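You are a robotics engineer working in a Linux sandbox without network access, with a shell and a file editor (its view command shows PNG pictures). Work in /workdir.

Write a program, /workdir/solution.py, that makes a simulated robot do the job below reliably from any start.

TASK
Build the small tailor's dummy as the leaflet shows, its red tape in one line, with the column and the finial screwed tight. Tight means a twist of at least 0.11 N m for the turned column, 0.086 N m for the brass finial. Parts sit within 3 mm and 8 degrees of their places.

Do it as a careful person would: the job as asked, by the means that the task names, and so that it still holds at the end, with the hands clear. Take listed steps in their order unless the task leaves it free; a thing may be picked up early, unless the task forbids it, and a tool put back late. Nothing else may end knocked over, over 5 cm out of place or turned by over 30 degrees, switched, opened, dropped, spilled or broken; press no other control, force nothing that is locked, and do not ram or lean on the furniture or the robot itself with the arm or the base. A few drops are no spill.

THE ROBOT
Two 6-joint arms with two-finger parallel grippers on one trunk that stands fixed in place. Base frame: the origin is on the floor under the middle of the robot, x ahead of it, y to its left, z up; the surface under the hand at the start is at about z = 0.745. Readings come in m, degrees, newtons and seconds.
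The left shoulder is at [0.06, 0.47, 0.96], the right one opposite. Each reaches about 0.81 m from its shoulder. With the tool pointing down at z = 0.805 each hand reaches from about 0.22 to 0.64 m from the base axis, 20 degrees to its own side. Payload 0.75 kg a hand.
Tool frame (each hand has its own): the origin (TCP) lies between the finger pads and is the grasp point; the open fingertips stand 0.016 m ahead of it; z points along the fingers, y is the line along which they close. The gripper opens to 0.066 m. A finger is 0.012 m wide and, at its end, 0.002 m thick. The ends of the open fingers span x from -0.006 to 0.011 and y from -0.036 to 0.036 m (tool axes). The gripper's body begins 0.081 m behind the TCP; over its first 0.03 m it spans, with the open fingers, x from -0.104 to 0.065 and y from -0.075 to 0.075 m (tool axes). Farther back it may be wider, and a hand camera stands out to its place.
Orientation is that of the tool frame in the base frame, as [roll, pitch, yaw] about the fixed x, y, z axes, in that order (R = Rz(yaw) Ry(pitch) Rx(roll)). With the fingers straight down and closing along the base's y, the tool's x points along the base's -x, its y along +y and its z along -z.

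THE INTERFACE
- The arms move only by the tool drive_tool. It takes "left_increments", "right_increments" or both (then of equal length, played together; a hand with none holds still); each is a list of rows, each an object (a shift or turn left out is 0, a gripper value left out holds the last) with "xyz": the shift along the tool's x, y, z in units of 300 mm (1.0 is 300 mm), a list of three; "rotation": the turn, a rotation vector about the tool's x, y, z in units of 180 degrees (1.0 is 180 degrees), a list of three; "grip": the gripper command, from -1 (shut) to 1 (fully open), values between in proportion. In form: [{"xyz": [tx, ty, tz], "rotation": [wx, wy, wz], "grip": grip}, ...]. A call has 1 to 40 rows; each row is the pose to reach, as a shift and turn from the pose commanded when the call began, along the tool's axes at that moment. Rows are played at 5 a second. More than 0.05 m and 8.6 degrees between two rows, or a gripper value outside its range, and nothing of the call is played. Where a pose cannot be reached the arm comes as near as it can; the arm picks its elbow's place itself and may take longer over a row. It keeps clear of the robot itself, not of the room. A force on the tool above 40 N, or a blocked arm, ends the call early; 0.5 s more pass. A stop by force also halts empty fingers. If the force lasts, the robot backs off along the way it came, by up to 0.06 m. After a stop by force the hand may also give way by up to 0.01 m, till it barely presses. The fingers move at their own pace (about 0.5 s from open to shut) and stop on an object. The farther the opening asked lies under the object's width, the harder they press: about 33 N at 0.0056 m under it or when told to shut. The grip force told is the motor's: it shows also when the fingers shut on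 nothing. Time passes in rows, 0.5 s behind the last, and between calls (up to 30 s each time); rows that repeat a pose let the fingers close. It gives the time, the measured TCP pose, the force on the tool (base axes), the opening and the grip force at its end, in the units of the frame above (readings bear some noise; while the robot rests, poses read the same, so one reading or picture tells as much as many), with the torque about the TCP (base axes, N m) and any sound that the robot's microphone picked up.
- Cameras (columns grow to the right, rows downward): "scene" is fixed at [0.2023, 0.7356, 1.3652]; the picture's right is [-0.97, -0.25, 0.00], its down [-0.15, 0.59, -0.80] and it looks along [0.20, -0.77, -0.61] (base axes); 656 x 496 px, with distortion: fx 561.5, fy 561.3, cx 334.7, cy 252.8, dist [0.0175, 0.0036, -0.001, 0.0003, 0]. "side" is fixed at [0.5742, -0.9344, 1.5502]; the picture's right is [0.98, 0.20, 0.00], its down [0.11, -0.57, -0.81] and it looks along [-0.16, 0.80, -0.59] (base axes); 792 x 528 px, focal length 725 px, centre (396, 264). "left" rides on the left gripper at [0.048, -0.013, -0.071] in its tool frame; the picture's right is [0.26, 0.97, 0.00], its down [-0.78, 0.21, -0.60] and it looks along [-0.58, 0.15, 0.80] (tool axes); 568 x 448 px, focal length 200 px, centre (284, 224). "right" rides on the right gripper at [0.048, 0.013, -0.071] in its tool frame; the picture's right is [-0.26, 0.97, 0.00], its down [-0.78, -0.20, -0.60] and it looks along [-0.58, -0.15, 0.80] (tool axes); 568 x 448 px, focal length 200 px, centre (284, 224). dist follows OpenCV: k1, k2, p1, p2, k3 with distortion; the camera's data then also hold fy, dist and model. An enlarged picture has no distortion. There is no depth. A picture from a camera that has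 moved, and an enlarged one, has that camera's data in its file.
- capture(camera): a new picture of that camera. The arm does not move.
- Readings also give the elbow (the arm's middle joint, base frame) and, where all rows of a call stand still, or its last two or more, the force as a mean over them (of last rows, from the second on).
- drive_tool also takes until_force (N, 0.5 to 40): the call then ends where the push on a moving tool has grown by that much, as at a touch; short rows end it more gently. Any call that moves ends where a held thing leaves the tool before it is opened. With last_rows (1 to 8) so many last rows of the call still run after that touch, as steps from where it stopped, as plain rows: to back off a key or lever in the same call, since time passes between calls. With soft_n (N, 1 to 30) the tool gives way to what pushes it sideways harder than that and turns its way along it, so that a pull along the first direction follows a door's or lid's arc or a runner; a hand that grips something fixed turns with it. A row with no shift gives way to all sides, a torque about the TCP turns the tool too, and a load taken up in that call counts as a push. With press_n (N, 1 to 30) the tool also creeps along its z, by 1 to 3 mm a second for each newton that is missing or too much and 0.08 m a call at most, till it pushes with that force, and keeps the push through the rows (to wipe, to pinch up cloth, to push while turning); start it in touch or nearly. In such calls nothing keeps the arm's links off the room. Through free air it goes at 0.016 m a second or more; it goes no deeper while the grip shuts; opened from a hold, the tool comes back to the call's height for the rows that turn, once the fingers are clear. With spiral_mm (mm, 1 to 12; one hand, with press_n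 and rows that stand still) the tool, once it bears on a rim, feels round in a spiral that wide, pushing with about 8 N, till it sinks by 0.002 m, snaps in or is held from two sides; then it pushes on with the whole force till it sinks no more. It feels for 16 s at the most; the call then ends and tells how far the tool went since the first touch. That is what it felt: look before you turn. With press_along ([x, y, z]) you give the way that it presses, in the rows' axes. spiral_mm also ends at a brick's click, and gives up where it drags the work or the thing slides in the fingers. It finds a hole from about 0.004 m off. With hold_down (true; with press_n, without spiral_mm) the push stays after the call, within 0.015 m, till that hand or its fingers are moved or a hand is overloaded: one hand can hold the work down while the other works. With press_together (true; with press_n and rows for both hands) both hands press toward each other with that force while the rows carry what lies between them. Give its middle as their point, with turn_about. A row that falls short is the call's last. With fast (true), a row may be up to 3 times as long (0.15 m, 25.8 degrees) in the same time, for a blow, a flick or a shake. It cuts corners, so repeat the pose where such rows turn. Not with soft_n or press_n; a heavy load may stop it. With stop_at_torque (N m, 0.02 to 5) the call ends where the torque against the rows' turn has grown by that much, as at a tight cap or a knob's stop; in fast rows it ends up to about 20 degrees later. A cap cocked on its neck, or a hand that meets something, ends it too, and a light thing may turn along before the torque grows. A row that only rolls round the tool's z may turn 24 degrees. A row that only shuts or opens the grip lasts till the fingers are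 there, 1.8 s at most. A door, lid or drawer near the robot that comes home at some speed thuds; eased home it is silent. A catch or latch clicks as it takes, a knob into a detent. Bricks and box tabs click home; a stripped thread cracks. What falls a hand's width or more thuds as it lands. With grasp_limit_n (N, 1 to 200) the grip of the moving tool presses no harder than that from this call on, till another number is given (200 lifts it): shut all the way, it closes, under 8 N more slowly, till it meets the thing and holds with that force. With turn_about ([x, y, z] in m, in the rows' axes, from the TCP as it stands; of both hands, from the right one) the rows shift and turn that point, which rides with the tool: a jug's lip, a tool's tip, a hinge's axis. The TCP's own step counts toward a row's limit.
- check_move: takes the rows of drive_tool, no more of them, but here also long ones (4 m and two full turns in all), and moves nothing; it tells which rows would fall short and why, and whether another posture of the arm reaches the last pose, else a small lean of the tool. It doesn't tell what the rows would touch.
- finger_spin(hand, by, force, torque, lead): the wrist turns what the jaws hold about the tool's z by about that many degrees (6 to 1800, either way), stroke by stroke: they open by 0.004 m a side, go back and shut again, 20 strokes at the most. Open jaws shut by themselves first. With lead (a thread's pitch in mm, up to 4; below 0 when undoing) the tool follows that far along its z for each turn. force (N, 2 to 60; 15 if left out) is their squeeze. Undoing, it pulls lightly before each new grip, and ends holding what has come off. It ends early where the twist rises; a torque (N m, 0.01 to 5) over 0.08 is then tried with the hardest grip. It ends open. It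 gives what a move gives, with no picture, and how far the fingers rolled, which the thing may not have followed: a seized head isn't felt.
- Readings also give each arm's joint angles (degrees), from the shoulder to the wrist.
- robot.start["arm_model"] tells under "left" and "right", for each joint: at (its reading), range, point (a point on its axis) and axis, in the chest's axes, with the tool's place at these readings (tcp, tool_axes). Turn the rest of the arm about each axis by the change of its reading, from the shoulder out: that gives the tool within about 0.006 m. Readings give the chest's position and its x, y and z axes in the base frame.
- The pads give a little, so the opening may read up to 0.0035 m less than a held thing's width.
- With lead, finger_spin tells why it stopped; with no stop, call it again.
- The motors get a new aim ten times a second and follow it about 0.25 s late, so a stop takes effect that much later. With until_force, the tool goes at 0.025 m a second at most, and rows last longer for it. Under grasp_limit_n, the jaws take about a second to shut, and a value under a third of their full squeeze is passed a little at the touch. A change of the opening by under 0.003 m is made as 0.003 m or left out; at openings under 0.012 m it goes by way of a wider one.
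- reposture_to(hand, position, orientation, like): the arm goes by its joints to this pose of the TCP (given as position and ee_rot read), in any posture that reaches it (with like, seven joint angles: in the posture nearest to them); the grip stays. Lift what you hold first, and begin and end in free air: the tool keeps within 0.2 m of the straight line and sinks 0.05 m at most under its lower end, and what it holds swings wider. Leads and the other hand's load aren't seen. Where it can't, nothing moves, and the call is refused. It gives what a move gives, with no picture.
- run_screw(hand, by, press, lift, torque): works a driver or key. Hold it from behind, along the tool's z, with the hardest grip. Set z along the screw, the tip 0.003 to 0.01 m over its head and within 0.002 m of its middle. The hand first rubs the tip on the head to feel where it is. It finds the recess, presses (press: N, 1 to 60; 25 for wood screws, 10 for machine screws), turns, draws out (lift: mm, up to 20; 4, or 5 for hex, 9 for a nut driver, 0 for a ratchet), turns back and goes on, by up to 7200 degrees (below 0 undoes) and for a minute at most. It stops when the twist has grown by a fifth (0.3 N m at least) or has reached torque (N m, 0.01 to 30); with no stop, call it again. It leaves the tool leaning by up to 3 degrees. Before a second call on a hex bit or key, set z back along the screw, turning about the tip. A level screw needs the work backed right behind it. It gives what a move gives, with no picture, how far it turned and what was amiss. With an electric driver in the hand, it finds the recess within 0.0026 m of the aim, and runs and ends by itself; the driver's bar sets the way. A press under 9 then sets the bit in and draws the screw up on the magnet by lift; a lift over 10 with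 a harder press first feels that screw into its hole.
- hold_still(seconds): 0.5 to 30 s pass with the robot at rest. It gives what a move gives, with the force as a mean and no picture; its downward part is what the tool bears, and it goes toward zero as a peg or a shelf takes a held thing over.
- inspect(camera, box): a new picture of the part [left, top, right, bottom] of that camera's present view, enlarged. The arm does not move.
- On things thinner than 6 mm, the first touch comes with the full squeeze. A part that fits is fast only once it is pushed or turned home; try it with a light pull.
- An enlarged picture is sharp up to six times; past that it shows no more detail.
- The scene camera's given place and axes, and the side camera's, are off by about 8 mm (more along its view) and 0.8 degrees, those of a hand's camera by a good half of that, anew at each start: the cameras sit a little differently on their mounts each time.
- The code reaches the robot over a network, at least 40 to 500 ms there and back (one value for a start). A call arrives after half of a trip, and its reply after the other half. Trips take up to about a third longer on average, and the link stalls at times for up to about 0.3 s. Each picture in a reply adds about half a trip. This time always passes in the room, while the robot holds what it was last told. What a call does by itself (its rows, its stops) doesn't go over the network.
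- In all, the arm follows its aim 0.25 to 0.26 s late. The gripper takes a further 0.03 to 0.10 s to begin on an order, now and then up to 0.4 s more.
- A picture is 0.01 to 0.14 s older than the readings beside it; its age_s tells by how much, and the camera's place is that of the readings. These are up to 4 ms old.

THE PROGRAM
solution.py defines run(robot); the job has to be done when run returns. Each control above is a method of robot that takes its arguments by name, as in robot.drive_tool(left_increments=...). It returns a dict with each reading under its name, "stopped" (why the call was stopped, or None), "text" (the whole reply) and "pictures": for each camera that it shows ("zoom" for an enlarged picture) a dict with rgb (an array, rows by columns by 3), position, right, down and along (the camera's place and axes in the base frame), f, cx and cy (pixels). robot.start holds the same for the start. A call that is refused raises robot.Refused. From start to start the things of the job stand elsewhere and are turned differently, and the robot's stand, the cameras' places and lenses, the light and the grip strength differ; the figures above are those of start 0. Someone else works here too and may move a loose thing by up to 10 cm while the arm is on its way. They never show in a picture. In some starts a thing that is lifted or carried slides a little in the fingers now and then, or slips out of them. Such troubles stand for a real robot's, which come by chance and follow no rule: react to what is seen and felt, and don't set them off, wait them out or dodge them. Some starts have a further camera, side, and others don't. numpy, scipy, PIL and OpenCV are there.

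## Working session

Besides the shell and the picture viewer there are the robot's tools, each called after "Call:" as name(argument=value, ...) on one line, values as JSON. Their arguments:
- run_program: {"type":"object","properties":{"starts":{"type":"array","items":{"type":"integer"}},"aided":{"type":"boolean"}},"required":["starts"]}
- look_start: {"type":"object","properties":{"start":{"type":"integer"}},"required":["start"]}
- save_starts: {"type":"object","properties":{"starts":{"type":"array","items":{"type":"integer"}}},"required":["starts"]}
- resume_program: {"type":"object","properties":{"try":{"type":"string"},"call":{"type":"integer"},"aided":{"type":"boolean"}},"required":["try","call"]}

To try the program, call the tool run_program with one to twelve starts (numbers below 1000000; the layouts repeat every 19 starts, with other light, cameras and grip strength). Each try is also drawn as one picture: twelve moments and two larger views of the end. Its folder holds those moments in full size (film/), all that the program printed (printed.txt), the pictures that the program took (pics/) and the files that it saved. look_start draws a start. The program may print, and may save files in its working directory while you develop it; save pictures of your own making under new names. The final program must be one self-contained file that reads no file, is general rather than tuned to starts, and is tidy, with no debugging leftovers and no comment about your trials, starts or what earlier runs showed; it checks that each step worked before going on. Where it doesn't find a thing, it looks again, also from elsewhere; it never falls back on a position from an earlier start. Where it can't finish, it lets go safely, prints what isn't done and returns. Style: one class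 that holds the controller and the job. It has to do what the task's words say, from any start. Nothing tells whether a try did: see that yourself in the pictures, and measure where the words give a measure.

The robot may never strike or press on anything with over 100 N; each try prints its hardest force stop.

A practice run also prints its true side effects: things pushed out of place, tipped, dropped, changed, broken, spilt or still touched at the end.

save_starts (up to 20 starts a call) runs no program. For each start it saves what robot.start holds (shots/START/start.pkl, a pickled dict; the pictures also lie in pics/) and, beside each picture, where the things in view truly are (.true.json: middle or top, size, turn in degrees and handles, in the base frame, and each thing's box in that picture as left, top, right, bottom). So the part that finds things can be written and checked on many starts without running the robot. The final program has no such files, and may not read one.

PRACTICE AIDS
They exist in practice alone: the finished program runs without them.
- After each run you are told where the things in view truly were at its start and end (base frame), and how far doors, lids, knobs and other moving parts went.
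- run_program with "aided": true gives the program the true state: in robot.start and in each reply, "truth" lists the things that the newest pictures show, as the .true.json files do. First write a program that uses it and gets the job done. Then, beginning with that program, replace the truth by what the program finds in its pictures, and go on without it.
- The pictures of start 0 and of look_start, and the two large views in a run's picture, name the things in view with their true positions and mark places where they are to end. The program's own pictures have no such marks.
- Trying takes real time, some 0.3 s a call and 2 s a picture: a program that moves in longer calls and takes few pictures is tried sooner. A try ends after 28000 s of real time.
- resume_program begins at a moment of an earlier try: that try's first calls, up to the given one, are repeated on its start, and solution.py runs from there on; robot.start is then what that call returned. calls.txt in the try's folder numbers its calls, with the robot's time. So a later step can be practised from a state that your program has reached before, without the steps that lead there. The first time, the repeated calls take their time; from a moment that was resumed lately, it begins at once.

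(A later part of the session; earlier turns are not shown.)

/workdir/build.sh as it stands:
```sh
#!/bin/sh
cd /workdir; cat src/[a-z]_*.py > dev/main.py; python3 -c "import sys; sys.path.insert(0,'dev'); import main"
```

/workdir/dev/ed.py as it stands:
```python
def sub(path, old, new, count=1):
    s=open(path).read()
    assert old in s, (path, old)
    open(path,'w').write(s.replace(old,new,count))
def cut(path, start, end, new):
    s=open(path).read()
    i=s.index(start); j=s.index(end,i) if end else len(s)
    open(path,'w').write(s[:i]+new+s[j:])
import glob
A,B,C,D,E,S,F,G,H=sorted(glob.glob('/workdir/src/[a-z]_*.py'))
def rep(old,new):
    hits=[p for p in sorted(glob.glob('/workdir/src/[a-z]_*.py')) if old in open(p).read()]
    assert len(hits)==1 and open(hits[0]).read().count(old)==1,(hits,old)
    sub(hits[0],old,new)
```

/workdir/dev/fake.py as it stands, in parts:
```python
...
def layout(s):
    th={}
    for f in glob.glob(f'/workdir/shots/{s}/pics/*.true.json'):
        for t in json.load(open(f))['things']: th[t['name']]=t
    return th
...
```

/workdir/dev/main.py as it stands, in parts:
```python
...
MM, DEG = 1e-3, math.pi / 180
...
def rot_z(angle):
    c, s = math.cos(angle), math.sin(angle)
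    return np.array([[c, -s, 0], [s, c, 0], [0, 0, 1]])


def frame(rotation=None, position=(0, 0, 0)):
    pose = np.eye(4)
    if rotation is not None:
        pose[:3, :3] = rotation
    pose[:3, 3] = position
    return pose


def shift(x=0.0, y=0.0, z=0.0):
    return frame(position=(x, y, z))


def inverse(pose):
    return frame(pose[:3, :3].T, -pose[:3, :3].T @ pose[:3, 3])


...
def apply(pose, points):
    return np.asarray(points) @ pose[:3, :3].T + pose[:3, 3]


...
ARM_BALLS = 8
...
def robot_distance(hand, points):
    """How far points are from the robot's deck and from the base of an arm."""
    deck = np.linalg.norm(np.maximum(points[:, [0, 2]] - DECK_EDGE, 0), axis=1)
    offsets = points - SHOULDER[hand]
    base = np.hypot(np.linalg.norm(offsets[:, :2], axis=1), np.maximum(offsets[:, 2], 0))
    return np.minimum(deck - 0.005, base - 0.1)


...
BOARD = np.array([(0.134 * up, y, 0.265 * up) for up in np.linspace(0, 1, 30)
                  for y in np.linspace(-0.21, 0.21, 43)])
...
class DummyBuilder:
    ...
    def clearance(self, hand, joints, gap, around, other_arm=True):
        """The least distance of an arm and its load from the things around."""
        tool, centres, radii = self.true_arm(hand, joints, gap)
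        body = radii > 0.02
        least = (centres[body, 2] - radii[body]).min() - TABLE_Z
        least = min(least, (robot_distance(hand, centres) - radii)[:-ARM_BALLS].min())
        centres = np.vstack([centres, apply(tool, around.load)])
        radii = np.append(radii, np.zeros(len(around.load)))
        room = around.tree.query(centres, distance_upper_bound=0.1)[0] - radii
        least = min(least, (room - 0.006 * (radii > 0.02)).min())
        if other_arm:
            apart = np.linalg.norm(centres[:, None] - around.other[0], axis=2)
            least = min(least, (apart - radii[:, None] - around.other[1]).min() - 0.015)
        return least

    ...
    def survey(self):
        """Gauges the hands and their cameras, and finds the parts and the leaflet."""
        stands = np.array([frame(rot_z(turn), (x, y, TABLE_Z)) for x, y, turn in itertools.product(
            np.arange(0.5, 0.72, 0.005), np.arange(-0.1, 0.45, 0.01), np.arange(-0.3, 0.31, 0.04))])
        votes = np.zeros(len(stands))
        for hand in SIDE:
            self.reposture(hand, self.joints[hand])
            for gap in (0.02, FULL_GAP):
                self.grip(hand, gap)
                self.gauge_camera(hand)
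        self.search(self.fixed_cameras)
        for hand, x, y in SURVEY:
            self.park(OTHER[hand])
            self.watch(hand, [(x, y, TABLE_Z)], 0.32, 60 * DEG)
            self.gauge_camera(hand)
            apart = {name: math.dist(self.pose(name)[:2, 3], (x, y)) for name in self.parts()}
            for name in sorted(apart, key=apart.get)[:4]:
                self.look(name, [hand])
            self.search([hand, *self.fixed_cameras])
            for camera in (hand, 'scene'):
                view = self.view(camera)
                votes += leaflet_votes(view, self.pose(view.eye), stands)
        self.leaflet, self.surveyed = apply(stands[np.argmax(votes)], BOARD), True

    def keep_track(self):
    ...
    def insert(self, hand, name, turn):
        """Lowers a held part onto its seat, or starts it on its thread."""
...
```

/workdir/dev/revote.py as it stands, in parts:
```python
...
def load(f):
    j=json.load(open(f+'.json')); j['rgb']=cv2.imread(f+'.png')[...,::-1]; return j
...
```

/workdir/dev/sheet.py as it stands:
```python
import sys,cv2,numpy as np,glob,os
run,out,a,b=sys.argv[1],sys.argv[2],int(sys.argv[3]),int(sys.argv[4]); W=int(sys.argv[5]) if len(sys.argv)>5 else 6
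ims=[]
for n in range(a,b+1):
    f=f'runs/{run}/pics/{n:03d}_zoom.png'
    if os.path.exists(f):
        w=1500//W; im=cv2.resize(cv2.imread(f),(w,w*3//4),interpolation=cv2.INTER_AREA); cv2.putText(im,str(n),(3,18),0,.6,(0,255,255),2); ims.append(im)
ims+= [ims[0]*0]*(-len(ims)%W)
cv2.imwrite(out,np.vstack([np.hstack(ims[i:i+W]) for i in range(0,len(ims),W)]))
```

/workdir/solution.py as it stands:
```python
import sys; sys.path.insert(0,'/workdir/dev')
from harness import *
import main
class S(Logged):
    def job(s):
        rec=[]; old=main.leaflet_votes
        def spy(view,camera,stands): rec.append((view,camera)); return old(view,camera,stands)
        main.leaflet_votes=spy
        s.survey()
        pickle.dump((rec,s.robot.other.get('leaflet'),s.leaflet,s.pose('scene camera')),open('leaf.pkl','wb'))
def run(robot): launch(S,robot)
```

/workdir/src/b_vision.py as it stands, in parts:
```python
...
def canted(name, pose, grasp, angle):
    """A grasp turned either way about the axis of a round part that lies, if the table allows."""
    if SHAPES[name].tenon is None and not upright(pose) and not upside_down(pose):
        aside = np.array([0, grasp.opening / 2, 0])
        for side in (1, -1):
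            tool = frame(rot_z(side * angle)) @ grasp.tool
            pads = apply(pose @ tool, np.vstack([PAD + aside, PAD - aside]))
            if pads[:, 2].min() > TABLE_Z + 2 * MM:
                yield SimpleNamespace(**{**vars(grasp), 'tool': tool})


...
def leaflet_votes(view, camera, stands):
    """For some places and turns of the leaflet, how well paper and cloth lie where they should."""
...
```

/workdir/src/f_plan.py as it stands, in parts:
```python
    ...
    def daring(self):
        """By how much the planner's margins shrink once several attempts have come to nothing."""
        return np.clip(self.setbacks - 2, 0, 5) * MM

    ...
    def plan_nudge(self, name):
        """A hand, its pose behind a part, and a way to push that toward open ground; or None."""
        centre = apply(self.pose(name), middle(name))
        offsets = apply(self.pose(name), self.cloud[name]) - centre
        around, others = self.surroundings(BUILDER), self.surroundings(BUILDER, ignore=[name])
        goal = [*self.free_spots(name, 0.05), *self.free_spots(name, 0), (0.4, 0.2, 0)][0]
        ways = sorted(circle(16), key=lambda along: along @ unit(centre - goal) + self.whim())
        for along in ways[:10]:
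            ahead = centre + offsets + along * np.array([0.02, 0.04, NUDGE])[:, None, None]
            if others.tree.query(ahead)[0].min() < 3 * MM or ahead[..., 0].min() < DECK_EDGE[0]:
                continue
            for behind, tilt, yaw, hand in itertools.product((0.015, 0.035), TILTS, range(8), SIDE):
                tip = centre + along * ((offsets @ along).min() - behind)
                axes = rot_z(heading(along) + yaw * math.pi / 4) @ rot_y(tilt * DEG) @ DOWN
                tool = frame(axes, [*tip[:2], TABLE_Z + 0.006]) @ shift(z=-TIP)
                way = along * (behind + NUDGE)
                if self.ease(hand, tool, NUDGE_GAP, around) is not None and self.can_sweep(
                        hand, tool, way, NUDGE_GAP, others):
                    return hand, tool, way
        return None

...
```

Call:
run_program(starts=[224,225,226,227,228,229,230,231,232,233,234,235], aided=true)

```text
start 224: the program ran to its end; ended at 95 s after 95 calls; force stops 0; side effects: none; picture: runs/055_start224/film.png
truly, at the start (base frame, m): dummy foot middle [0.343, 0.323, 0.76], turned -7.0 degrees; brass collar middle [0.308, 0.105, 0.75], turned -62.0 degrees; hip block middle [0.513, -0.05, 0.772], turned 152.0 degrees; waist block middle [0.298, 0.487, 0.77], turned 151.0 degrees; chest block middle [0.369, -0.015, 0.768], turned 17.0 degrees; shoulder block middle [0.425, 0.552, 0.771], turned 160.0 degrees; neck block middle [0.465, 0.335, 0.764], turned 3.0 degrees; neck disc middle [0.4, 0.201, 0.75], turned -85.0 degrees; turned column middle [0.496, 0.21, 0.761], turned -88.0 degrees; brass finial middle [0.454, 0.08, 0.759], turned -156.0 degrees; leaflet middle [0.642, 0.244, 0.878], turned -92.0 degrees
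truly, at the end (base frame, m): dummy foot middle [0.343, 0.323, 0.76], turned -7.0 degrees; brass collar middle [0.308, 0.105, 0.75], turned -62.0 degrees; hip block middle [0.513, -0.05, 0.772], turned 152.0 degrees; waist block middle [0.298, 0.487, 0.77], turned 151.0 degrees; chest block middle [0.369, -0.015, 0.768], turned 17.0 degrees; shoulder block middle [0.425, 0.552, 0.771], turned 160.0 degrees; neck block middle [0.465, 0.335, 0.764], turned 3.0 degrees; neck disc middle [0.4, 0.201, 0.75], turned -85.0 degrees; turned column middle [0.496, 0.21, 0.761], turned -88.0 degrees; brass finial middle [0.454, 0.08, 0.759], turned -156.0 degrees; leaflet middle [0.642, 0.244, 0.878], turned -92.0 degrees
[95 t93] survey leaflet (-1,-7,1) cpu 39
[95 t93] end cpu 39 hip 152 wai 151 che 17 sho 160 nec 3

start 225: the program ran to its end; ended at 97 s after 85 calls; force stops 0; side effects: none; picture: runs/055_start225/film.png
truly, at the start (base frame, m): dummy foot middle [0.395, 0.34, 0.76], turned -28.0 degrees; brass collar middle [0.375, 0.197, 0.75], turned 13.0 degrees; hip block middle [0.286, 0.02, 0.772], turned 101.0 degrees; waist block middle [0.296, 0.546, 0.77], turned 55.0 degrees; chest block middle [0.376, -0.154, 0.768], turned -95.0 degrees; shoulder block middle [0.619, 0.462, 0.771], turned 13.0 degrees; neck block middle [0.3, 0.119, 0.764], turned -15.0 degrees; neck disc middle [0.519, 0.496, 0.75], turned 88.0 degrees; turned column middle [0.466, 0.19, 0.761], turned 50.0 degrees; brass finial middle [0.372, 0.586, 0.759], turned -141.0 degrees; leaflet middle [0.678, 0.188, 0.878], turned -92.0 degrees
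truly, at the end (base frame, m): dummy foot middle [0.395, 0.34, 0.76], turned -28.0 degrees; brass collar middle [0.375, 0.197, 0.75], turned 13.0 degrees; hip block middle [0.286, 0.02, 0.772], turned 101.0 degrees; waist block middle [0.296, 0.546, 0.77], turned 55.0 degrees; chest block middle [0.376, -0.154, 0.768], turned -95.0 degrees; shoulder block middle [0.619, 0.462, 0.771], turned 13.0 degrees; neck block middle [0.3, 0.119, 0.764], turned -15.0 degrees; neck disc middle [0.519, 0.496, 0.75], turned 88.0 degrees; turned column middle [0.466, 0.19, 0.761], turned 50.0 degrees; brass finial middle [0.372, 0.586, 0.759], turned -141.0 degrees; new rubber middle [0.344, -0.74, 0.765], turned -90.0 degrees
[85 t95] survey waist(1.5,2,-0,0.5,0)* chest(2.3,2.4,0.5,-0.1,0)* leaflet (3,9,-1) cpu 43
[85 t95] end cpu 43 hip 101 wai 55 che -95 sho 13 nec -15

start 226: the program ran to its end; ended at 147 s after 99 calls; force stops 0; side effects: none; picture: runs/055_start226/film.png
truly, at the start (base frame, m): dummy foot middle [0.309, 0.125, 0.76], turned -157.0 degrees; brass collar middle [0.598, 0.279, 0.75], turned 38.0 degrees; hip block middle [0.526, -0.088, 0.772], turned -94.0 degrees; waist block middle [0.398, 0.269, 0.77], turned 155.0 degrees; chest block middle [0.329, -0.161, 0.768], turned 155.0 degrees; shoulder block middle [0.654, 0.374, 0.771], turned -88.0 degrees; neck block middle [0.499, -0.002, 0.764], turned 59.0 degrees; neck disc middle [0.515, 0.327, 0.75], turned 111.0 degrees; turned column middle [0.475, 0.159, 0.761], turned 77.0 degrees; brass finial middle [0.549, 0.13, 0.759], turned -102.0 degrees
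truly, at the end (base frame, m): dummy foot middle [0.309, 0.125, 0.76], turned -157.0 degrees; brass collar middle [0.598, 0.279, 0.75], turned 38.0 degrees; hip block middle [0.526, -0.088, 0.772], turned -94.0 degrees; waist block middle [0.398, 0.269, 0.77], turned 155.0 degrees; chest block middle [0.329, -0.161, 0.768], turned 155.0 degrees; shoulder block middle [0.654, 0.374, 0.771], turned -88.0 degrees; neck block middle [0.499, -0.002, 0.764], turned 59.0 degrees; neck disc middle [0.515, 0.327, 0.75], turned 111.0 degrees; turned column middle [0.475, 0.159, 0.761], turned 77.0 degrees; brass finial middle [0.549, 0.13, 0.759], turned -102.0 degrees
[99 t143] survey chest(-2.1,-1.2,0.5,179.7,0)* neck(-2.1,-0.8,0,31.5,0)* leaflet (-7,-8,1) cpu 45
[99 t143] end cpu 45 hip -94 wai 155 che 155 sho -88 nec 59

start 227: the program ran to its end; ended at 102 s after 134 calls; force stops 0; side effects: none; picture: runs/055_start227/film.png
truly, at the start (base frame, m): dummy foot middle [0.379, 0.229, 0.76], turned -10.0 degrees; brass collar middle [0.394, 0.429, 0.75], turned 172.0 degrees; hip block middle [0.501, -0.035, 0.772], turned 128.0 degrees; waist block middle [0.503, 0.364, 0.77], turned -22.0 degrees; chest block middle [0.507, 0.136, 0.768], turned -93.0 degrees; shoulder block middle [0.477, 0.508, 0.771], turned 17.0 degrees; neck block middle [0.256, 0.341, 0.764], turned -73.0 degrees; neck disc middle [0.205, 0.553, 0.75], turned 110.0 degrees; turned column middle [0.34, -0.074, 0.761], turned -101.0 degrees; brass finial middle [0.278, 0.104, 0.759], turned -126.0 degrees; leaflet middle [0.703, 0.273, 0.878], turned -95.0 degrees
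truly, at the end (base frame, m): dummy foot middle [0.379, 0.229, 0.76], turned -10.0 degrees; brass collar middle [0.394, 0.429, 0.75], turned 172.0 degrees; hip block middle [0.501, -0.035, 0.772], turned 128.0 degrees; waist block middle [0.503, 0.364, 0.77], turned -22.0 degrees; chest block middle [0.507, 0.136, 0.768], turned -93.0 degrees; shoulder block middle [0.477, 0.508, 0.771], turned 17.0 degrees; neck block middle [0.256, 0.341, 0.764], turned -73.0 degrees; neck disc middle [0.205, 0.553, 0.75], turned 110.0 degrees; turned column middle [0.34, -0.074, 0.761], turned -101.0 degrees; brass finial middle [0.278, 0.104, 0.759], turned -126.0 degrees; leaflet middle [0.703, 0.273, 0.878], turned -95.0 degrees; new rubber middle [0.344, -0.74, 0.765], turned -90.0 degrees
[134 t101] survey leaflet (-2,-1,-1) cpu 48
[134 t101] end cpu 49 hip 128 wai -22 che -93 sho 17 nec -73

start 228: the program ran to its end; ended at 112 s after 104 calls; force stops 0; side effects: none; picture: runs/055_start228/film.png
truly, at the start (base frame, m): dummy foot middle [0.315, 0.116, 0.76], turned -161.0 degrees; brass collar middle [0.348, -0.06, 0.75], turned -157.0 degrees; hip block middle [0.524, 0.104, 0.772], turned 91.0 degrees; waist block middle [0.582, 0.282, 0.77], turned 42.0 degrees; chest block middle [0.441, -0.068, 0.768], turned -179.0 degrees; shoulder block middle [0.437, 0.257, 0.771], turned -163.0 degrees; neck block middle [0.587, -0.198, 0.764], turned 20.0 degrees; neck disc middle [0.331, 0.334, 0.75], turned 170.0 degrees; turned column middle [0.331, -0.236, 0.761], turned 11.0 degrees; brass finial middle [0.448, 0.018, 0.759], turned -146.0 degrees
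truly, at the end (base frame, m): dummy foot middle [0.315, 0.116, 0.76], turned -161.0 degrees; brass collar middle [0.348, -0.06, 0.75], turned -157.0 degrees; hip block middle [0.524, 0.104, 0.772], turned 91.0 degrees; waist block middle [0.582, 0.282, 0.77], turned 42.0 degrees; chest block middle [0.441, -0.068, 0.768], turned -179.0 degrees; shoulder block middle [0.437, 0.257, 0.771], turned -163.0 degrees; neck block middle [0.587, -0.198, 0.764], turned 20.0 degrees; neck disc middle [0.331, 0.334, 0.75], turned 170.0 degrees; turned column middle [0.331, -0.236, 0.761], turned 11.0 degrees; brass finial middle [0.448, 0.018, 0.759], turned -146.0 degrees
[104 t110] survey foot(0.6,5.7,-0.1,0,0) column(2.1,5.7,-0.4,0.6,-0) collar(1.6,6.2,0,0,0.1) hip(0.9,6.2,0.5,0.5,0) waist(-0.2,6,0,0.1,0) chest(1.6,6.3,0.5,0.1,0)* shoulder(-0,5.5,0.5,-0.2,0) neck(2.3,6.7,-0,-5.7,0)* disc(-0.6,5.6,-0.3,0,0) finial(1.2,6.7,0.6,0,0) leaflet (2,14,-0) cpu 48
[104 t110] end cpu 48 hip 91 wai 42 che -179 sho -163 nec 20

start 229: the program ran to its end; ended at 86 s after 88 calls; force stops 0; side effects: none; picture: runs/055_start229/film.png
truly, at the start (base frame, m): dummy foot middle [0.43, 0.02, 0.76], turned 121.0 degrees; brass collar middle [0.452, 0.192, 0.75], turned 172.0 degrees; hip block middle [0.584, 0.027, 0.772], turned 89.0 degrees; waist block middle [0.54, 0.286, 0.77], turned -161.0 degrees; chest block middle [0.325, -0.157, 0.768], turned 159.0 degrees; shoulder block middle [0.661, 0.39, 0.771], turned -141.0 degrees; neck block middle [0.521, 0.172, 0.764], turned -78.0 degrees; neck disc middle [0.613, 0.157, 0.75], turned 43.0 degrees; turned column middle [0.498, -0.212, 0.761], turned 148.0 degrees; brass finial middle [0.394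, 0.24, 0.759], turned 114.0 degrees
truly, at the end (base frame, m): dummy foot middle [0.43, 0.02, 0.76], turned 121.0 degrees; brass collar middle [0.452, 0.192, 0.75], turned 172.0 degrees; hip block middle [0.584, 0.027, 0.772], turned 89.0 degrees; waist block middle [0.54, 0.286, 0.77], turned -161.0 degrees; chest block middle [0.325, -0.157, 0.768], turned 159.0 degrees; shoulder block middle [0.661, 0.39, 0.771], turned -141.0 degrees; neck block middle [0.521, 0.172, 0.764], turned -78.0 degrees; neck disc middle [0.613, 0.157, 0.75], turned 43.0 degrees; turned column middle [0.498, -0.212, 0.761], turned 148.0 degrees; brass finial middle [0.394, 0.24, 0.759], turned 114.0 degrees
[88 t84] survey leaflet  cpu 33
[88 t84] end cpu 33 hip 89 wai -161 che 159 sho -141 nec -78

start 230: the program ran to its end; ended at 120 s after 85 calls; force stops 0; side effects: none; picture: runs/055_start230/film.png
truly, at the start (base frame, m): dummy foot middle [0.443, 0.101, 0.76], turned -55.0 degrees; brass collar middle [0.352, 0.286, 0.75], turned 114.0 degrees; hip block middle [0.457, -0.239, 0.772], turned 105.0 degrees; waist block middle [0.364, 0.426, 0.77], turned 113.0 degrees; chest block middle [0.345, -0.117, 0.768], turned -150.0 degrees; shoulder block middle [0.558, 0.395, 0.771], turned -73.0 degrees; neck block middle [0.538, -0.114, 0.764], turned 116.0 degrees; neck disc middle [0.444, 0.25, 0.75], turned 58.0 degrees; turned column middle [0.462, -0.067, 0.761], turned -113.0 degrees; brass finial middle [0.471, 0.335, 0.759], turned 8.0 degrees
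truly, at the end (base frame, m): dummy foot middle [0.443, 0.101, 0.76], turned -55.0 degrees; brass collar middle [0.352, 0.286, 0.75], turned 114.0 degrees; hip block middle [0.457, -0.239, 0.772], turned 105.0 degrees; waist block middle [0.364, 0.426, 0.77], turned 113.0 degrees; chest block middle [0.345, -0.117, 0.768], turned -150.0 degrees; shoulder block middle [0.558, 0.395, 0.771], turned -73.0 degrees; neck block middle [0.538, -0.114, 0.764], turned 116.0 degrees; neck disc middle [0.444, 0.25, 0.75], turned 58.0 degrees; turned column middle [0.462, -0.067, 0.761], turned -113.0 degrees; brass finial middle [0.471, 0.335, 0.759], turned 8.0 degrees
[85 t115] survey column(0.4,4.3,-0.1,0.7,0.1) shoulder(-1.5,4.1,0.5,0.3,0) neck(0.3,3.3,0,-41.5,0)* leaflet (-1,13,-1) cpu 36
[85 t115] end cpu 36 hip 105 wai 113 che -150 sho -73 nec 116

start 231: the program ran to its end; ended at 120 s after 87 calls; force stops 0; side effects: none; picture: runs/055_start231/film.png
truly, at the start (base frame, m): dummy foot middle [0.306, 0.234, 0.76], turned 102.0 degrees; brass collar middle [0.51, 0.273, 0.75], turned -149.0 degrees; hip block middle [0.556, 0.145, 0.772], turned 2.0 degrees; waist block middle [0.501, 0.402, 0.77], turned 151.0 degrees; chest block middle [0.344, -0.105, 0.768], turned -87.0 degrees; shoulder block middle [0.516, 0.553, 0.771], turned -69.0 degrees; neck block middle [0.541, -0.017, 0.764], turned 177.0 degrees; neck disc middle [0.366, 0.108, 0.75], turned 4.0 degrees; turned column middle [0.473, 0.043, 0.761], turned 18.0 degrees; brass finial middle [0.414, 0.482, 0.759], turned 141.0 degrees; leaflet middle [0.732, 0.202, 0.878], turned -86.0 degrees
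truly, at the end (base frame, m): dummy foot middle [0.306, 0.234, 0.76], turned 102.0 degrees; brass collar middle [0.51, 0.273, 0.75], turned -149.0 degrees; hip block middle [0.556, 0.145, 0.772], turned 2.0 degrees; waist block middle [0.501, 0.402, 0.77], turned 151.0 degrees; chest block middle [0.344, -0.105, 0.768], turned -87.0 degrees; shoulder block middle [0.516, 0.553, 0.771], turned -69.0 degrees; neck block middle [0.541, -0.017, 0.764], turned 177.0 degrees; neck disc middle [0.366, 0.108, 0.75], turned 4.0 degrees; turned column middle [0.473, 0.043, 0.761], turned 18.0 degrees; brass finial middle [0.414, 0.482, 0.759], turned 141.0 degrees
[87 t116] survey foot(7.9,0.1,-0.1,0,0.1) column(6.9,-1.1,-0.1,0.7,0.2) collar(9.2,-1.2,0,0,0.1) hip(8.1,-1.1,0.5,-0.2,0) waist(9.7,-0.3,-0,-0.2,0) chest(6.5,-0.5,0.5,-0.1,0) shoulder(10.7,-1.1,0.5,0,0) neck(6.9,-2,0,39.9,0)* disc(7.4,-0.9,-0.3,0,0) finial(9.9,-0.7,0.5,0,0) leaflet (9,5,-1) cpu 35
[87 t116] end cpu 35 hip 2 wai 151 che -87 sho -69 nec 177

start 232: the program ran to its end; ended at 95 s after 87 calls; force stops 0; side effects: none; picture: runs/055_start232/film.png
truly, at the start (base frame, m): dummy foot middle [0.56, 0.078, 0.76], turned -143.0 degrees; brass collar middle [0.314, 0.168, 0.75], turned 79.0 degrees; hip block middle [0.575, -0.285, 0.772], turned -174.0 degrees; waist block middle [0.446, 0.512, 0.77], turned -21.0 degrees; chest block middle [0.411, -0.221, 0.768], turned -109.0 degrees; shoulder block middle [0.62, 0.362, 0.771], turned 104.0 degrees; neck block middle [0.294, -0.032, 0.764], turned 93.0 degrees; neck disc middle [0.485, 0.317, 0.75], turned -144.0 degrees; turned column middle [0.527, -0.097, 0.761], turned -112.0 degrees; brass finial middle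 [0.436, 0.066, 0.759], turned 92.0 degrees
truly, at the end (base frame, m): dummy foot middle [0.56, 0.078, 0.76], turned -143.0 degrees; brass collar middle [0.314, 0.168, 0.75], turned 79.0 degrees; hip block middle [0.575, -0.285, 0.772], turned -174.0 degrees; waist block middle [0.446, 0.512, 0.77], turned -21.0 degrees; chest block middle [0.411, -0.221, 0.768], turned -109.0 degrees; shoulder block middle [0.62, 0.362, 0.771], turned 104.0 degrees; neck block middle [0.294, -0.032, 0.764], turned 93.0 degrees; neck disc middle [0.485, 0.317, 0.75], turned -144.0 degrees; turned column middle [0.527, -0.097, 0.761], turned -112.0 degrees; brass finial middle [0.436, 0.066, 0.759], turned 92.0 degrees
[87 t92] survey foot(-1.3,5.7,-0.1,0,0.1) column(0.3,5.3,-0.3,1,0.2) hip(2.1,5.7,0.5,0.1,0) waist(-5.1,5.2,0,1,0) shoulder(-3.2,6.4,0.5,0.2,0) disc(-3.6,5.6,-0.3,0,0) finial(-1,4.6,0.5,0,0) leaflet (-4,4,-0) cpu 32
[87 t92] end cpu 32 hip -174 wai -21 che -109 sho 104 nec 93

start 233: the program ran to its end; ended at 109 s after 93 calls; force stops 0; side effects: none; picture: runs/055_start233/film.png
truly, at the start (base frame, m): dummy foot middle [0.351, 0.116, 0.76], turned 154.0 degrees; brass collar middle [0.508, 0.094, 0.75], turned -78.0 degrees; hip block middle [0.371, -0.263, 0.772], turned 115.0 degrees; waist block middle [0.447, 0.267, 0.77], turned 178.0 degrees; chest block middle [0.311, -0.079, 0.768], turned -13.0 degrees; shoulder block middle [0.412, 0.411, 0.771], turned -42.0 degrees; neck block middle [0.506, 0.331, 0.764], turned 135.0 degrees; neck disc middle [0.486, 0.536, 0.75], turned -16.0 degrees; turned column middle [0.335, 0.303, 0.761], turned -144.0 degrees; brass finial middle [0.313, 0.389, 0.759], turned -142.0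 degrees; leaflet middle [0.712, 0.173, 0.878], turned -91.0 degrees
truly, at the end (base frame, m): dummy foot middle [0.351, 0.116, 0.76], turned 154.0 degrees; brass collar middle [0.508, 0.094, 0.75], turned -78.0 degrees; hip block middle [0.371, -0.263, 0.772], turned 115.0 degrees; waist block middle [0.447, 0.267, 0.77], turned 178.0 degrees; chest block middle [0.311, -0.079, 0.768], turned -13.0 degrees; shoulder block middle [0.412, 0.411, 0.771], turned -42.0 degrees; neck block middle [0.506, 0.331, 0.764], turned 135.0 degrees; neck disc middle [0.486, 0.536, 0.75], turned -16.0 degrees; turned column middle [0.335, 0.303, 0.761], turned -144.0 degrees; brass finial middle [0.313, 0.389, 0.759], turned -142.0 degrees
[93 t106] survey neck(-1.2,-0,0,-13.4,0)* leaflet (-1,5,-0) cpu 42
[93 t106] end cpu 42 hip 115 wai 178 che -13 sho -42 nec 135

start 234: the program ran to its end; ended at 105 s after 83 calls; force stops 0; side effects: none; picture: runs/055_start234/film.png
truly, at the start (base frame, m): dummy foot middle [0.44, 0.057, 0.76], turned -117.0 degrees; brass collar middle [0.473, 0.329, 0.75], turned 122.0 degrees; hip block middle [0.498, -0.106, 0.772], turned 72.0 degrees; waist block middle [0.375, 0.399, 0.77], turned -130.0 degrees; chest block middle [0.387, -0.164, 0.768], turned 95.0 degrees; shoulder block middle [0.482, 0.221, 0.771], turned 153.0 degrees; neck block middle [0.324, -0.31, 0.764], turned 88.0 degrees; neck disc middle [0.312, 0.264, 0.75], turned -50.0 degrees; turned column middle [0.298, -0.09, 0.761], turned -110.0 degrees; brass finial middle [0.274, 0.169, 0.759], turned -54.0 degrees; leaflet middle [0.692, 0.07, 0.878], turned -82.0 degrees
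truly, at the end (base frame, m): dummy foot middle [0.44, 0.057, 0.76], turned -117.0 degrees; brass collar middle [0.473, 0.329, 0.75], turned 122.0 degrees; hip block middle [0.498, -0.106, 0.772], turned 72.0 degrees; waist block middle [0.375, 0.399, 0.77], turned -130.0 degrees; chest block middle [0.387, -0.164, 0.768], turned 95.0 degrees; shoulder block middle [0.482, 0.221, 0.771], turned 153.0 degrees; neck block middle [0.324, -0.31, 0.764], turned 88.0 degrees; neck disc middle [0.312, 0.264, 0.75], turned -50.0 degrees; turned column middle [0.298, -0.09, 0.761], turned -110.0 degrees; brass finial middle [0.274, 0.169, 0.759], turned -54.0 degrees
[83 t102] survey foot(6.3,2.7,-0.1,0,0) column(7.4,2.5,-0.3,0.2,-0.1) collar(5.8,2.5,0,0,0) hip(7.2,2.9,0.5,0,0) waist(5.4,1.9,-0,0,0) chest(6.8,2.3,0.5,0.5,0) shoulder(6.3,2,0.5,-0.1,0) neck(7.3,2.1,-0,-0.3,0)* disc(6.3,2.5,-0.3,0,0) finial(6.6,1.6,0.5,0,0) leaflet (4,3,0) cpu 42
[83 t102] end cpu 42 hip 72 wai -130 che 95 sho 153 nec 88

start 235: the program ran to its end; ended at 116 s after 95 calls; force stops 0; side effects: none; picture: runs/055_start235/film.png
truly, at the start (base frame, m): dummy foot middle [0.493, 0.039, 0.76], turned 11.0 degrees; brass collar middle [0.369, 0.24, 0.75], turned 155.0 degrees; hip block middle [0.383, -0.145, 0.772], turned -21.0 degrees; waist block middle [0.338, 0.402, 0.77], turned 16.0 degrees; chest block middle [0.533, -0.106, 0.768], turned 105.0 degrees; shoulder block middle [0.443, 0.331, 0.771], turned 89.0 degrees; neck block middle [0.307, 0.101, 0.764], turned 94.0 degrees; neck disc middle [0.436, 0.524, 0.75], turned 93.0 degrees; turned column middle [0.494, 0.224, 0.761], turned 141.0 degrees; brass finial middle [0.197, 0.505, 0.759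], turned -102.0 degrees; leaflet middle [0.696, 0.171, 0.878], turned -90.0 degrees
truly, at the end (base frame, m): dummy foot middle [0.493, 0.039, 0.76], turned 11.0 degrees; brass collar middle [0.369, 0.24, 0.75], turned 155.0 degrees; hip block middle [0.383, -0.145, 0.772], turned -21.0 degrees; waist block middle [0.338, 0.402, 0.77], turned 16.0 degrees; chest block middle [0.533, -0.106, 0.768], turned 105.0 degrees; shoulder block middle [0.443, 0.331, 0.771], turned 89.0 degrees; neck block middle [0.307, 0.101, 0.764], turned 94.0 degrees; neck disc middle [0.436, 0.524, 0.75], turned 93.0 degrees; turned column middle [0.494, 0.224, 0.761], turned 141.0 degrees; brass finial middle [0.197, 0.505, 0.759], turned -102.0 degrees; new rubber middle [0.344, -0.74, 0.765], turned -90.0 degrees
[95 t113] survey leaflet (1,-1,-1) cpu 44
[95 t113] end cpu 45 hip -21 wai 16 che 105 sho 89 nec 94
```

```bash
cd /workdir && cp dev/final_054.py solution.py; for s in 224 225 226 227 228 229 230 231 232 233 234 235; do d=runs/053_start$s; echo $s $(grep -m1 "survey foot" $d/log.txt | grep -o "foot([^)]*)\|column([^)]*)") $(grep "added column\|added neck" $d/log.txt | grep -o "column([^)]*)\|neck([^)]*)") $(grep -o "leaflet ([^)]*)" $d/printed.txt); done
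```

```text
224 foot(0.1,-2.8,-0.1,0,0) column(-0.1,-2.6,-0.1,0.6,0.1) column(0.8,-4.1,-0.7,0,0.2) neck(1,-3.3,-0.1,0,0.2) leaflet (-1,-7,1)
225 foot(1.8,2.3,-0.1,0,0) column(1.6,1.6,-0.4,-0.6,0.5) column(0.4,2.3,-0.8,0,0.2) neck(0.5,2.8,0,-2,0.1) leaflet (3,-1,-1)
226 foot(-4.5,-2,-0.1,0,0) column(-4.4,-2.5,-0.2,-0.3,-0.3) column(-2.6,-2.8,-0.8,0,0.1) neck(-3.1,-1.2,-0,-1.1,0.3) leaflet (-17,2,-2)
227 foot(-1.2,0.6,-0.1,0,0) column(-1.2,1.3,-0.3,0.2,0.2) column(-1.3,-1.2,-0.8,0,0) neck(-1.4,-0.5,-0,1.2,0.1) leaflet (-2,9,-1)
228 foot(0.3,6,-0.1,0,0) column(1.9,5.9,-0.4,0.7,-0.1) column(-1.5,4.3,-0.8,0,0.1) neck(-1.5,4.4,-0.3,-2,0.1) leaflet (2,14,-0)
229 foot(-1.8,0.3,-0.1,0,0) column(-0.8,0.1,-0.2,0,0.4) column(-3.1,2.3,-0.8,0,0.1) neck(-2.1,2.6,-0.2,0.8,0.1)
230 foot(-0.6,3.9,-0.1,0,0) column(0.2,4.2,-0.1,0.7,0.1) column(-1.2,1.4,-0.7,0,0.2) neck(-1.2,2,-0.1,0.2,0.1) leaflet (-1,13,-1)
231 foot(6.1,0.1,-0.1,0,0) column(4.7,-1,-0.3,0.6,0.3) column(7.3,0.8,-0.7,0,0.1) neck(8.4,-0.3,-0,-0.4,0.1) leaflet (9,5,-1)
232 foot(-1.3,5.7,-0.1,0,0.1) column(0.3,5.3,-0.3,1,0.1) column(-2.4,5.2,-0.7,0,0.2) neck(-2.1,4.5,-0.1,2,0.1) leaflet (-9,4,-0)
233 foot(-1.5,-0.2,-0.1,0,0) column(-1.4,0.1,-0.5,1,0.2) column(-1.6,0.5,-0.8,0,0) neck(-1.9,1,-0.1,-0.8,0.1) leaflet (-6,5,-0)
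234 foot(7.4,2.4,-0.1,0,0) column(8.4,2.3,-0.5,0.1,0.1) column(7.9,0.2,-0.8,0,0.1) neck(8,2.1,0,-0.5,0.1) leaflet (9,3,0)
235 foot(0.7,0.4,-0.1,0,0) column(0.7,0.3,-0.2,0.1,0.6) column(0,0.8,-0.9,0,0.2) neck(-0.8,0.1,-0.1,-0.2,0.1) leaflet (-4,-1,1)
```

```bash
cd /workdir && cat > dev/leaf.py <<'EOF'
import sys; sys.path[:0]=['/workdir/dev']
from fake import *
import re
stands = np.array([frame(rot_z(turn), (x, y, TABLE_Z)) for x, y, turn in itertools.product(
            np.arange(0.5, 0.72, 0.005), np.arange(-0.1, 0.45, 0.01), np.arange(-0.3, 0.31, 0.04))])
par=np.column_stack([stands[:,:2,3],np.arctan2(stands[:,1,0],stands[:,0,0])])
for n in range(224,236):
    d=f'/workdir/runs/055_start{n}'; rec,t,L,cam=pickle.load(open(d+'/leaf.pkl','rb')); t=t or layout(n%19).get('leaflet')
    if t is None: continue
    errs=np.array([[float(x) for x in m.split(',')[:2]] for m in re.findall(r'\(([^)]*)\)',[l for l in open(d+'/log.txt') if 'survey foot' in l][0])]); off=np.median(errs,0)
    true=np.r_[apply(frame(rot_z((t['yaw']+90)*DEG),[*t['centre'][:2],0]),[-.0965,0,0])[:2]+off*MM,(t['yaw']+90)*DEG]
    V=np.array([leaflet_votes(v,c,stands) for v,c in rec]); tot=V.sum(0); sc=np.array([1e3,1e3,1/DEG])
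    out=[(par[np.argmax(tot)]-true)*sc]
    for T in (3,8):
        w=np.exp((tot-tot.max())/T); out.append((w@par/w.sum()-true)*sc)
    print(n,*[np.round(o,1) for o in out],round(tot.max()))
EOF
python dev/leaf.py
```

```text
224 [-0.6 -4.9  0.9] [-1.2 -2.2  0.3] [-1.3 -2.4  0.2] 248
225 [ 1.9  6.1 -1.4] [ 1.9  1.3 -1.2] [ 1.4  0.3 -0.7] 245
226 [-4.2 -6.9  0.7] [-4.3 -2.7 -0. ] [-4.7  1.4 -0.3] 208
227 [-1.2 -0.2 -0.7] [-1.   0.8 -0.2] [-1.1  1.5 -0.2] 215
228 [ 1.4  8.2 -0.1] [ 0.3  8.1 -0.2] [-0.8  7.  -0.5] 240
230 [-0.3  9.  -1.4] [-1.5  2.9 -0.8] [-1.3  0.3 -0.4] 182
231 [ 1.3  5.7 -0.6] [ 1.3  5.5 -0.6] [ 1.3  3.8 -0.5] 226
232 [-2.4 -0.9 -0.1] [-5.4  2.1 -0.2] [-4.8  2.3 -0.2] 255
233 [ 0.7  5.2 -0.1] [-0.3  2.7 -0.1] [-0.9  1.1 -0.1] 246
234 [-2.9  1.   0. ] [-1.6  1.5  0. ] [-0.9  1.8  0. ] 256
235 [-0.8 -2.3 -1.1] [-2.7 -0.1 -0.2] [-2.8  0.8 -0.1] 215
```

```bash
cd /workdir && python - <<'EOF'
import sys; sys.path.insert(0,'dev')
from ed import *
rep('''        aside = np.array([0, grasp.opening / 2, 0])
        for side in (1, -1):
            tool = frame(rot_z(side * angle)) @ grasp.tool
''','''        shallow = inverse(pose) @ shift(z=2.5 * MM) @ pose @ grasp.tool
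        aside = np.array([0, grasp.opening / 2, 0])
        for side in (1, -1):
            tool = frame(rot_z(side * angle)) @ shallow
''')
rep('''        self.leaflet, self.surveyed = apply(stands[np.argmax(votes)], BOARD), True
''','''        stand = np.average(stands, 0, np.exp((votes - votes.max()) / 6))
        self.leaflet, self.surveyed = apply(stand, BOARD), True
''')
rep('''        return np.clip(self.setbacks - 2, 0, 5) * MM''','''        return np.clip(self.setbacks - 2, 0, 8) * MM''')
rep('''        least = min(least, (robot_distance(hand, centres) - radii)[:-ARM_BALLS].min())
''','''        least = min(least, (robot_distance(hand, centres) - radii)[:-ARM_BALLS].min())
        least = min(least, 2.5 * least)
''')
rep('''        """The least distance of an arm and its load from the things around."""''',
'''        """The least distance of an arm and its load from the things around.

        An overlap with the table or the robot counts for more than one with a loose thing.
        """''')
EOF
./build.sh; export OMP_NUM_THREADS=1; time timeout 570 python dev/touch.py 6 2>&1 | cut -c1-170 | tail -40
```

```text
1 1 disc 0 FAIL [ 0.63 -0.02] -95 s15 6.4
1 2 finial 90 FAIL [0.64 0.05] -37 s15 6.8
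1 4 neck 93 FAIL [ 0.63 -0.04] 87 s15 6.4
1 5 column 93 FAIL [0.63 0.02] 87 s15 5.6
4 0 disc 0 FAIL [ 0.63 -0.01] 76 s15 6.4
4 1 collar 0 FAIL [0.62 0.03] 76 s15 5.6
4 3 column 93 FAIL [ 0.62 -0.04] 105 s15 4.9
10 1 column 93 FAIL [0.63 0.04] -91 s15 4.8
10 4 column 93 FAIL [0.62 0.08] -103 NUDGE>(63,5) s15 5.5
9 4 neck 93 FAIL [0.57 0.15] -139 s15 10.3
12 0 column 93 FAIL [ 0.62 -0.03] 102 s15 4.5
14 3 neck 93 FAIL [0.62 0.04] 127 s15 5.8
16 5 neck 93 FAIL [0.57 0.06] -56 s15 7.1
17 1 column 93 FAIL [0.63 0.01] -78 s15 5.1
100 of 114 max time 10.3 with nudges 7 mean setbacks 3.9
real	2m34.635s
user	4m55.961s
sys	0m0.367s
```

```bash
cd /workdir && export OMP_NUM_THREADS=1; python dev/touchwhy.py 9:4 16:5 10:4; time WHAT=other timeout 550 python dev/touch.py 5 2>&1 | cut -c1-170 | tail -40
```

```text
9 4 neck 93 [0.57 0.15] axis -139 near [(120, 'foot'), (143, 'finial')] leaflet 1 reach [0.6, 0.81]
     99 l0/c22/w28:-5 l-15/c22/w28:-6 l15/c32/w38:-8 l-30/c12/w38:-9 l0/c22/w28:-9 l30/c12/w38:-9 l0/c12/w28:-10 l-15/c32/w38:-10 l-42/c22/w38:-10 l0/c12/w28:-11 relay False
16 5 neck 93 [0.57 0.06] axis -56 near [(192, 'foot'), (240, 'hip')] leaflet 1 reach [0.66, 0.73]
     17 l-42/c12/w28:-6 l42/c12/w28:-6 l30/c12/w28:-7 l30/c0/w28:-7 l-30/c0/w28:-9 l-30/c12/w28:-9 l42/c22/w28:-12 l-42/c22/w28:-14 l-42/c0/w28:-15 l42/c0/w28:-17 relay False
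10 4 column 93 [0.62 0.08] axis -103 near [(129, 'chest'), (166, 'foot')] leaflet 5 reach [0.69, 0.79]
     9 l-30/c32/w27:11* l30/c32/w27:9* l-15/c32/w27:9* l15/c32/w27:9* l0/c32/w27:8* l0/c32/w27:8* l-42/c32/w27:5 l0/c42/w9:5* l0/c42/w9:5* relay True
1 1 disc 0 TROUBLE no clear way for the left arm [0.19 0.  ] -50 NUDGE>(18,-5) NUDGE>(18,0) NUDGE>(18,-5) NUDGE>(18,0) NUDGE>(18,-5) NUDGE>(18,0) NUDGE>(18,6) s15 47.0
1 2 finial 90 FAIL [0.19 1.37] 12 s15 10.6
1 4 neck 93 FAIL [0.2  0.08] 47 s15 29.0
0 3 neck 93 FAIL [0.19 0.38] 120 NUDGE>(19,42) NUDGE>(19,36) NUDGE>(19,42) NUDGE>(19,36) NUDGE>(19,30) NUDGE>(19,24) NUDGE>(19,30) s15 57.0
3 0 neck 93 FAIL [ 0.19 -0.11] 132 NUDGE>(20,-6) NUDGE>(20,0) NUDGE>(20,-6) NUDGE>(20,0) NUDGE>(20,5) NUDGE>(20,0) NUDGE>(20,5) s15 57.7
6 2 finial 117 FAIL [0.19 0.82] -156 NUDGE>(20,76) NUDGE>(20,70) NUDGE>(20,64) NUDGE>(20,58) NUDGE>(20,64) NUDGE>(20,58) NUDGE>(20,64) s15 65.4
11 0 neck 93 TROUBLE no clear way for the left arm [ 0.19 -0.23] 115 NUDGE>(19,-19) NUDGE>(19,-13) NUDGE>(19,-7) NUDGE>(19,-1) NUDGE>(19,4) NUDGE>(19,10) NUDGE>(19,16) s1
11 1 finial 117 TROUBLE no clear way for the left arm [0.19 0.06] 102 NUDGE>(18,0) NUDGE>(18,5) NUDGE>(18,0) NUDGE>(18,5) NUDGE>(18,0) NUDGE>(18,5) NUDGE>(18,11) s15 31.1
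9 0 finial 90 FAIL [0.19 0.26] 130 NUDGE>(19,18) NUDGE>(19,12) NUDGE>(19,6) NUDGE>(19,12) NUDGE>(19,6) NUDGE>(19,0) NUDGE>(19,6) s15 117.4
9 4 neck 93 FAIL [0.19 0.12] -131 NUDGE>(19,7) NUDGE>(19,1) NUDGE>(19,7) NUDGE>(19,13) NUDGE>(19,7) NUDGE>(19,1) NUDGE>(19,7) s15 121.1
13 2 neck 93 FAIL [0.2  0.54] 54 NUDGE>(18,58) NUDGE>(18,52) NUDGE>(18,46) NUDGE>(18,40) NUDGE>(18,34) NUDGE>(18,28) NUDGE>(18,22) s15 17.7
real	9m10.015s
user	0m0.308s
sys	0m0.055s
```

```bash
cd /workdir && pkill -f touch.py; python - <<'EOF'
import sys; sys.path.insert(0,'dev')
from ed import *
rep('''        for along in ways[:10]:''','''        for along in ways[:min(3 + self.setbacks, 10)]:''')
EOF
./build.sh; sed -i 's/^LEAF=.*/LEAF=dict(centre=[.678,.188],yaw=-92)/' dev/sol_resume.py; cp dev/sol_resume.py solution.py; sed -n '205,232p' runs/054_start244/calls.txt | tr '\n' ';'
```

```text
205 242.4 s drive_tool;206 242.7 s inspect;207 243.1 s inspect;208 244.3 s reposture_to;209 246.0 s drive_tool;210 247.0 s reposture_to;211 251.0 s drive_tool;212 252.6 s drive_tool;213 252.9 s inspect;214 253.4 s inspect;215 255.8 s inspect;216 256.2 s inspect;217 256.7 s inspect;218 257.3 s inspect;219 259.5 s drive_tool;220 260.4 s reposture_to;221 263.6 s drive_tool;222 265.9 s drive_tool;223 266.2 s inspect;224 266.6 s inspect;225 267.1 s inspect;226 269.4 s drive_tool;227 273.5 s drive_tool;228 275.7 s drive_tool;229 276.6 s reposture_to;230 280.0 s drive_tool;231 281.5 s drive_tool;232 281.8 s inspect;
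```

Call:
resume_program(try="054_start244", call=271, aided=true)

```text
start 244: the program ran to its end; ended at 1839 s after 1083 calls; force stops 0; side effects: none; picture: runs/056_start244/film.png
truly, at the start (base frame, m): dummy foot middle [0.395, 0.34, 0.76], turned -28.0 degrees; brass collar middle [0.375, 0.197, 0.75], turned 13.0 degrees; hip block middle [0.286, 0.02, 0.772], turned 101.0 degrees; waist block middle [0.296, 0.546, 0.77], turned 55.0 degrees; chest block middle [0.376, -0.154, 0.768], turned -95.0 degrees; shoulder block middle [0.619, 0.462, 0.771], turned 13.0 degrees; neck block middle [0.3, 0.119, 0.764], turned -15.0 degrees; neck disc middle [0.519, 0.496, 0.75], turned 88.0 degrees; turned column middle [0.466, 0.19, 0.761], turned 50.0 degrees; brass finial middle [0.372, 0.586, 0.759], turned -141.0 degrees; leaflet middle [0.678, 0.188, 0.878], turned -92.0 degrees
truly, at the end (base frame, m): dummy foot middle [0.315, 0.245, 0.76], turned -77.0 degrees; brass collar middle [0.315, 0.245, 0.827], turned 70.0 degrees; hip block middle [0.316, 0.245, 0.86], turned -111.0 degrees; waist block middle [0.316, 0.245, 0.902], turned -111.0 degrees; chest block middle [0.313, 0.246, 0.941], turned -111.0 degrees; shoulder block middle [0.313, 0.246, 0.981], turned -111.0 degrees; neck block middle [0.315, 0.245, 1.016], turned -112.0 degrees; neck disc middle [0.315, 0.245, 1.024], turned 26.0 degrees; turned column middle [0.315, 0.245, 0.808], turned -61.0 degrees; brass finial middle [0.315, 0.245, 1.044], turned -131.0 degrees; new rubber middle [0.344, -0.74, 0.765], turned -90.0 degrees; wooden rest middle [0.344, -0.74, 0.753], turned -90.0 degrees; clamp bar middle [0.44, -0.74, 0.751], turned -87.0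 degrees
[12 t362] resumed with ['foot']
[83 t507] forget finial(0.4,-1.5,0.3,0,80.6) reconsider
[87 t507] recover Trouble('the finial does not lie as it seemed') reconsider:1766 < take_hold:1787 < pick:1798 < relay:1825
Trouble with 1 parts fitted: the finial does not lie as it seemed.
The dummy is built.
[1078 t1832] end cpu 184 hip -111 wai -111 che -111 sho -111 nec -112
```

```bash
cd /workdir; grep -v "fit \|twist\|watch\|creep" runs/056_start244/log.txt | sed -n 1,40p | cut -c1-190; python dev/sheet.py 056_start244 /tmp/s.jpg 20 75 6
```

```text
[12 t362] resumed with ['foot']
[16 t362] found scene hip(-1.1,0.5,0.5,0.1,0) 
[24 t362] found scene waist(0.8,-0.6,-0,0.2,0) 
[28 t362] found scene column(-0.6,-2.1,-0.6,88,-0) lying
[30 t362] found scene chest(-1,-0.9,0.5,0.1,0) 
[34 t362] found scene neck(-0.7,-0,0,0.6,0) 
[36 t362] found scene collar(-0.4,0.8,0,0,0) 
[38 t362] found scene finial(1.8,2,-0,0,81.8) lying
[40 t362] found scene disc(0.2,-0.7,-0.3,0,0) 
[43 t362] found side shoulder(-0.4,-1.2,0.5,-0.1,0) 
[43 t362] take left 15 column(-1,-1.5,-0.7,88.1,-0.2) column [0.571, 0.308, 0.761] yaw -22.0 tilt 93
[56 t475] held gap 25.5 column(0.5,-3,-0.4,88.1,-0.1) column [0.569, 0.309, 0.761] yaw -22.0 tilt 93
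[60 t477] check_hold column(0.6,-2.7,-0.3,89.1,-0.1) -> column(-1.8,-2.2,0.4,88.8,-0) moved (1.2,0.3,-0.1,-0.1,-0.1,-0) gap 25.5
[60 t477] put column [0.48 0.3  0.75]
[68 t484] check_hold column(3.7,-6.6,7.1,0,-1) -> column(3.9,-6.8,6.4,0,-1.2) moved (0.2,-0.1,-0.1,-0.4,-0.5,-0.1) gap 25.5
[75 t494] put done column(-1.1,-1.9,0,0,0) column [0.48, 0.309, 0.785] yaw -125.0 tilt 0
[76 t494] take left 42 finial(1.6,0.3,-0,0,81.9) finial [0.372, 0.586, 0.759] yaw -141.0 tilt 0
[83 t507] forget finial(0.4,-1.5,0.3,0,80.6) reconsider
[87 t507] found left finial(-2.3,-2.2,0.5,0,0) 
[87 t507] recover Trouble('the finial does not lie as it seemed') reconsider:1766 < take_hold:1787 < pick:1798 < relay:1825
[93 t521] ADD column
[93 t521] take left 0 column(-2.6,-2.4,0,0,0) column [0.48, 0.309, 0.785] yaw -125.0 tilt 0
[105 t537] held gap 26.6 column(-2,-2.4,-1,0,-2) column [0.48, 0.309, 0.786] yaw -124.0 tilt 2
[109 t539] check_hold column(-1.7,-2.1,-1.3,0,-1.8) -> column(-2.3,-2.5,-1.1,0,-0.3) moved (-1.1,0.3,0.6,1.1,1.3,-0) gap 26.6
[124 t557] check_hold column(-3.3,-1.4,-2.3,0,0.1) -> column(-2,-1.6,-0.3,0,-0.7) moved (0,0.4,0.7,0.3,0.2,-0) gap 26.6
[129 t562] check_hold column(-2.1,-1.6,0.6,0,0.2) -> column(-2.1,-1.4,-0.2,0,0.2) moved (-0.1,-0.1,-0.1,-0,0.1,0) gap 26.6
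[137 t570] check_hold column(-2.1,-0.7,-0.6,0,0.2) -> column(-2.1,-0.9,-1.1,0,0.2) moved (0.1,0.5,0.5,0.4,0,-0) gap 26.6
[148 t601] regrip column(-2.1,-0.9,-1.2,0,0.1) column [0.32, 0.241, 0.812] yaw 93.0 tilt 0 foot [0.32, 0.241, 0.76] yaw -11.0 tilt 0
[181 t648] regrip column(-2.3,-1.1,-1.3,0,0.2) column [0.32, 0.241, 0.811] yaw 149.0 tilt 0 foot [0.32, 0.241, 0.76] yaw -11.0 tilt 0
[215 t698] regrip column(-2.2,-1.9,-1.4,0,0.2) column [0.32, 0.242, 0.81] yaw -154.0 tilt 0 foot [0.32, 0.242, 0.76] yaw -11.0 tilt 0
[243 t738] regrip column(-1.4,-1.7,-1.3,0,0.1) column [0.319, 0.242, 0.809] yaw -98.0 tilt 0 foot [0.319, 0.242, 0.76] yaw -11.0 tilt 0
[300 t814] regrip column(-1,-2.3,-0.3,0,0.3) column [0.318, 0.243, 0.808] yaw -26.0 tilt 0 foot [0.318, 0.243, 0.76] yaw -42.0 tilt 0
[350 t856] added column(-1.3,-0.9,-0.7,0,0.2) column [0.315, 0.245, 0.808] yaw -61.0 tilt 0
[351 t856] ADD collar
[351 t856] take left 0 collar(-1.6,-0.5,0,0,0) collar [0.392, 0.1, 0.75] yaw 7.0 tilt 0
[371 t896] held gap 39.2 collar(-4.9,-1.6,-0,0,0.1) collar [0.395, 0.1, 0.75] yaw 13.0 tilt 0
[375 t898] check_hold collar(-4.8,-0.9,-0.1,0,0.1) -> collar(-2.2,-2.2,-0.8,0,1) moved (2.6,-0.3,0.5,0.4,0.9,0) gap 39.2
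[390 t914] check_hold collar(0,-0.9,-1.3,0,-0.4) -> collar(-0.3,-0.1,-0.2,0,-0.6) moved (-0,0.5,0.7,0.1,0.4,-0) gap 39.2
[395 t919] check_hold collar(-1.3,-0.3,0.6,0,-0.8) -> collar(-0.7,-0.3,0.3,0,-0.7) moved (-0,0.1,0.1,0,0.1,0) gap 39.2
[409 t935] added collar(-1.3,-1,0.2,0,0.2) collar [0.315, 0.245, 0.827] yaw 70.0 tilt 0Traceback (most recent call last):
  File "/workdir/dev/sheet.py", line 8, in <module>
    ims+= [ims[0]*0]*(-len(ims)%W)
           ~~~^^^
IndexError: list index out of range
```

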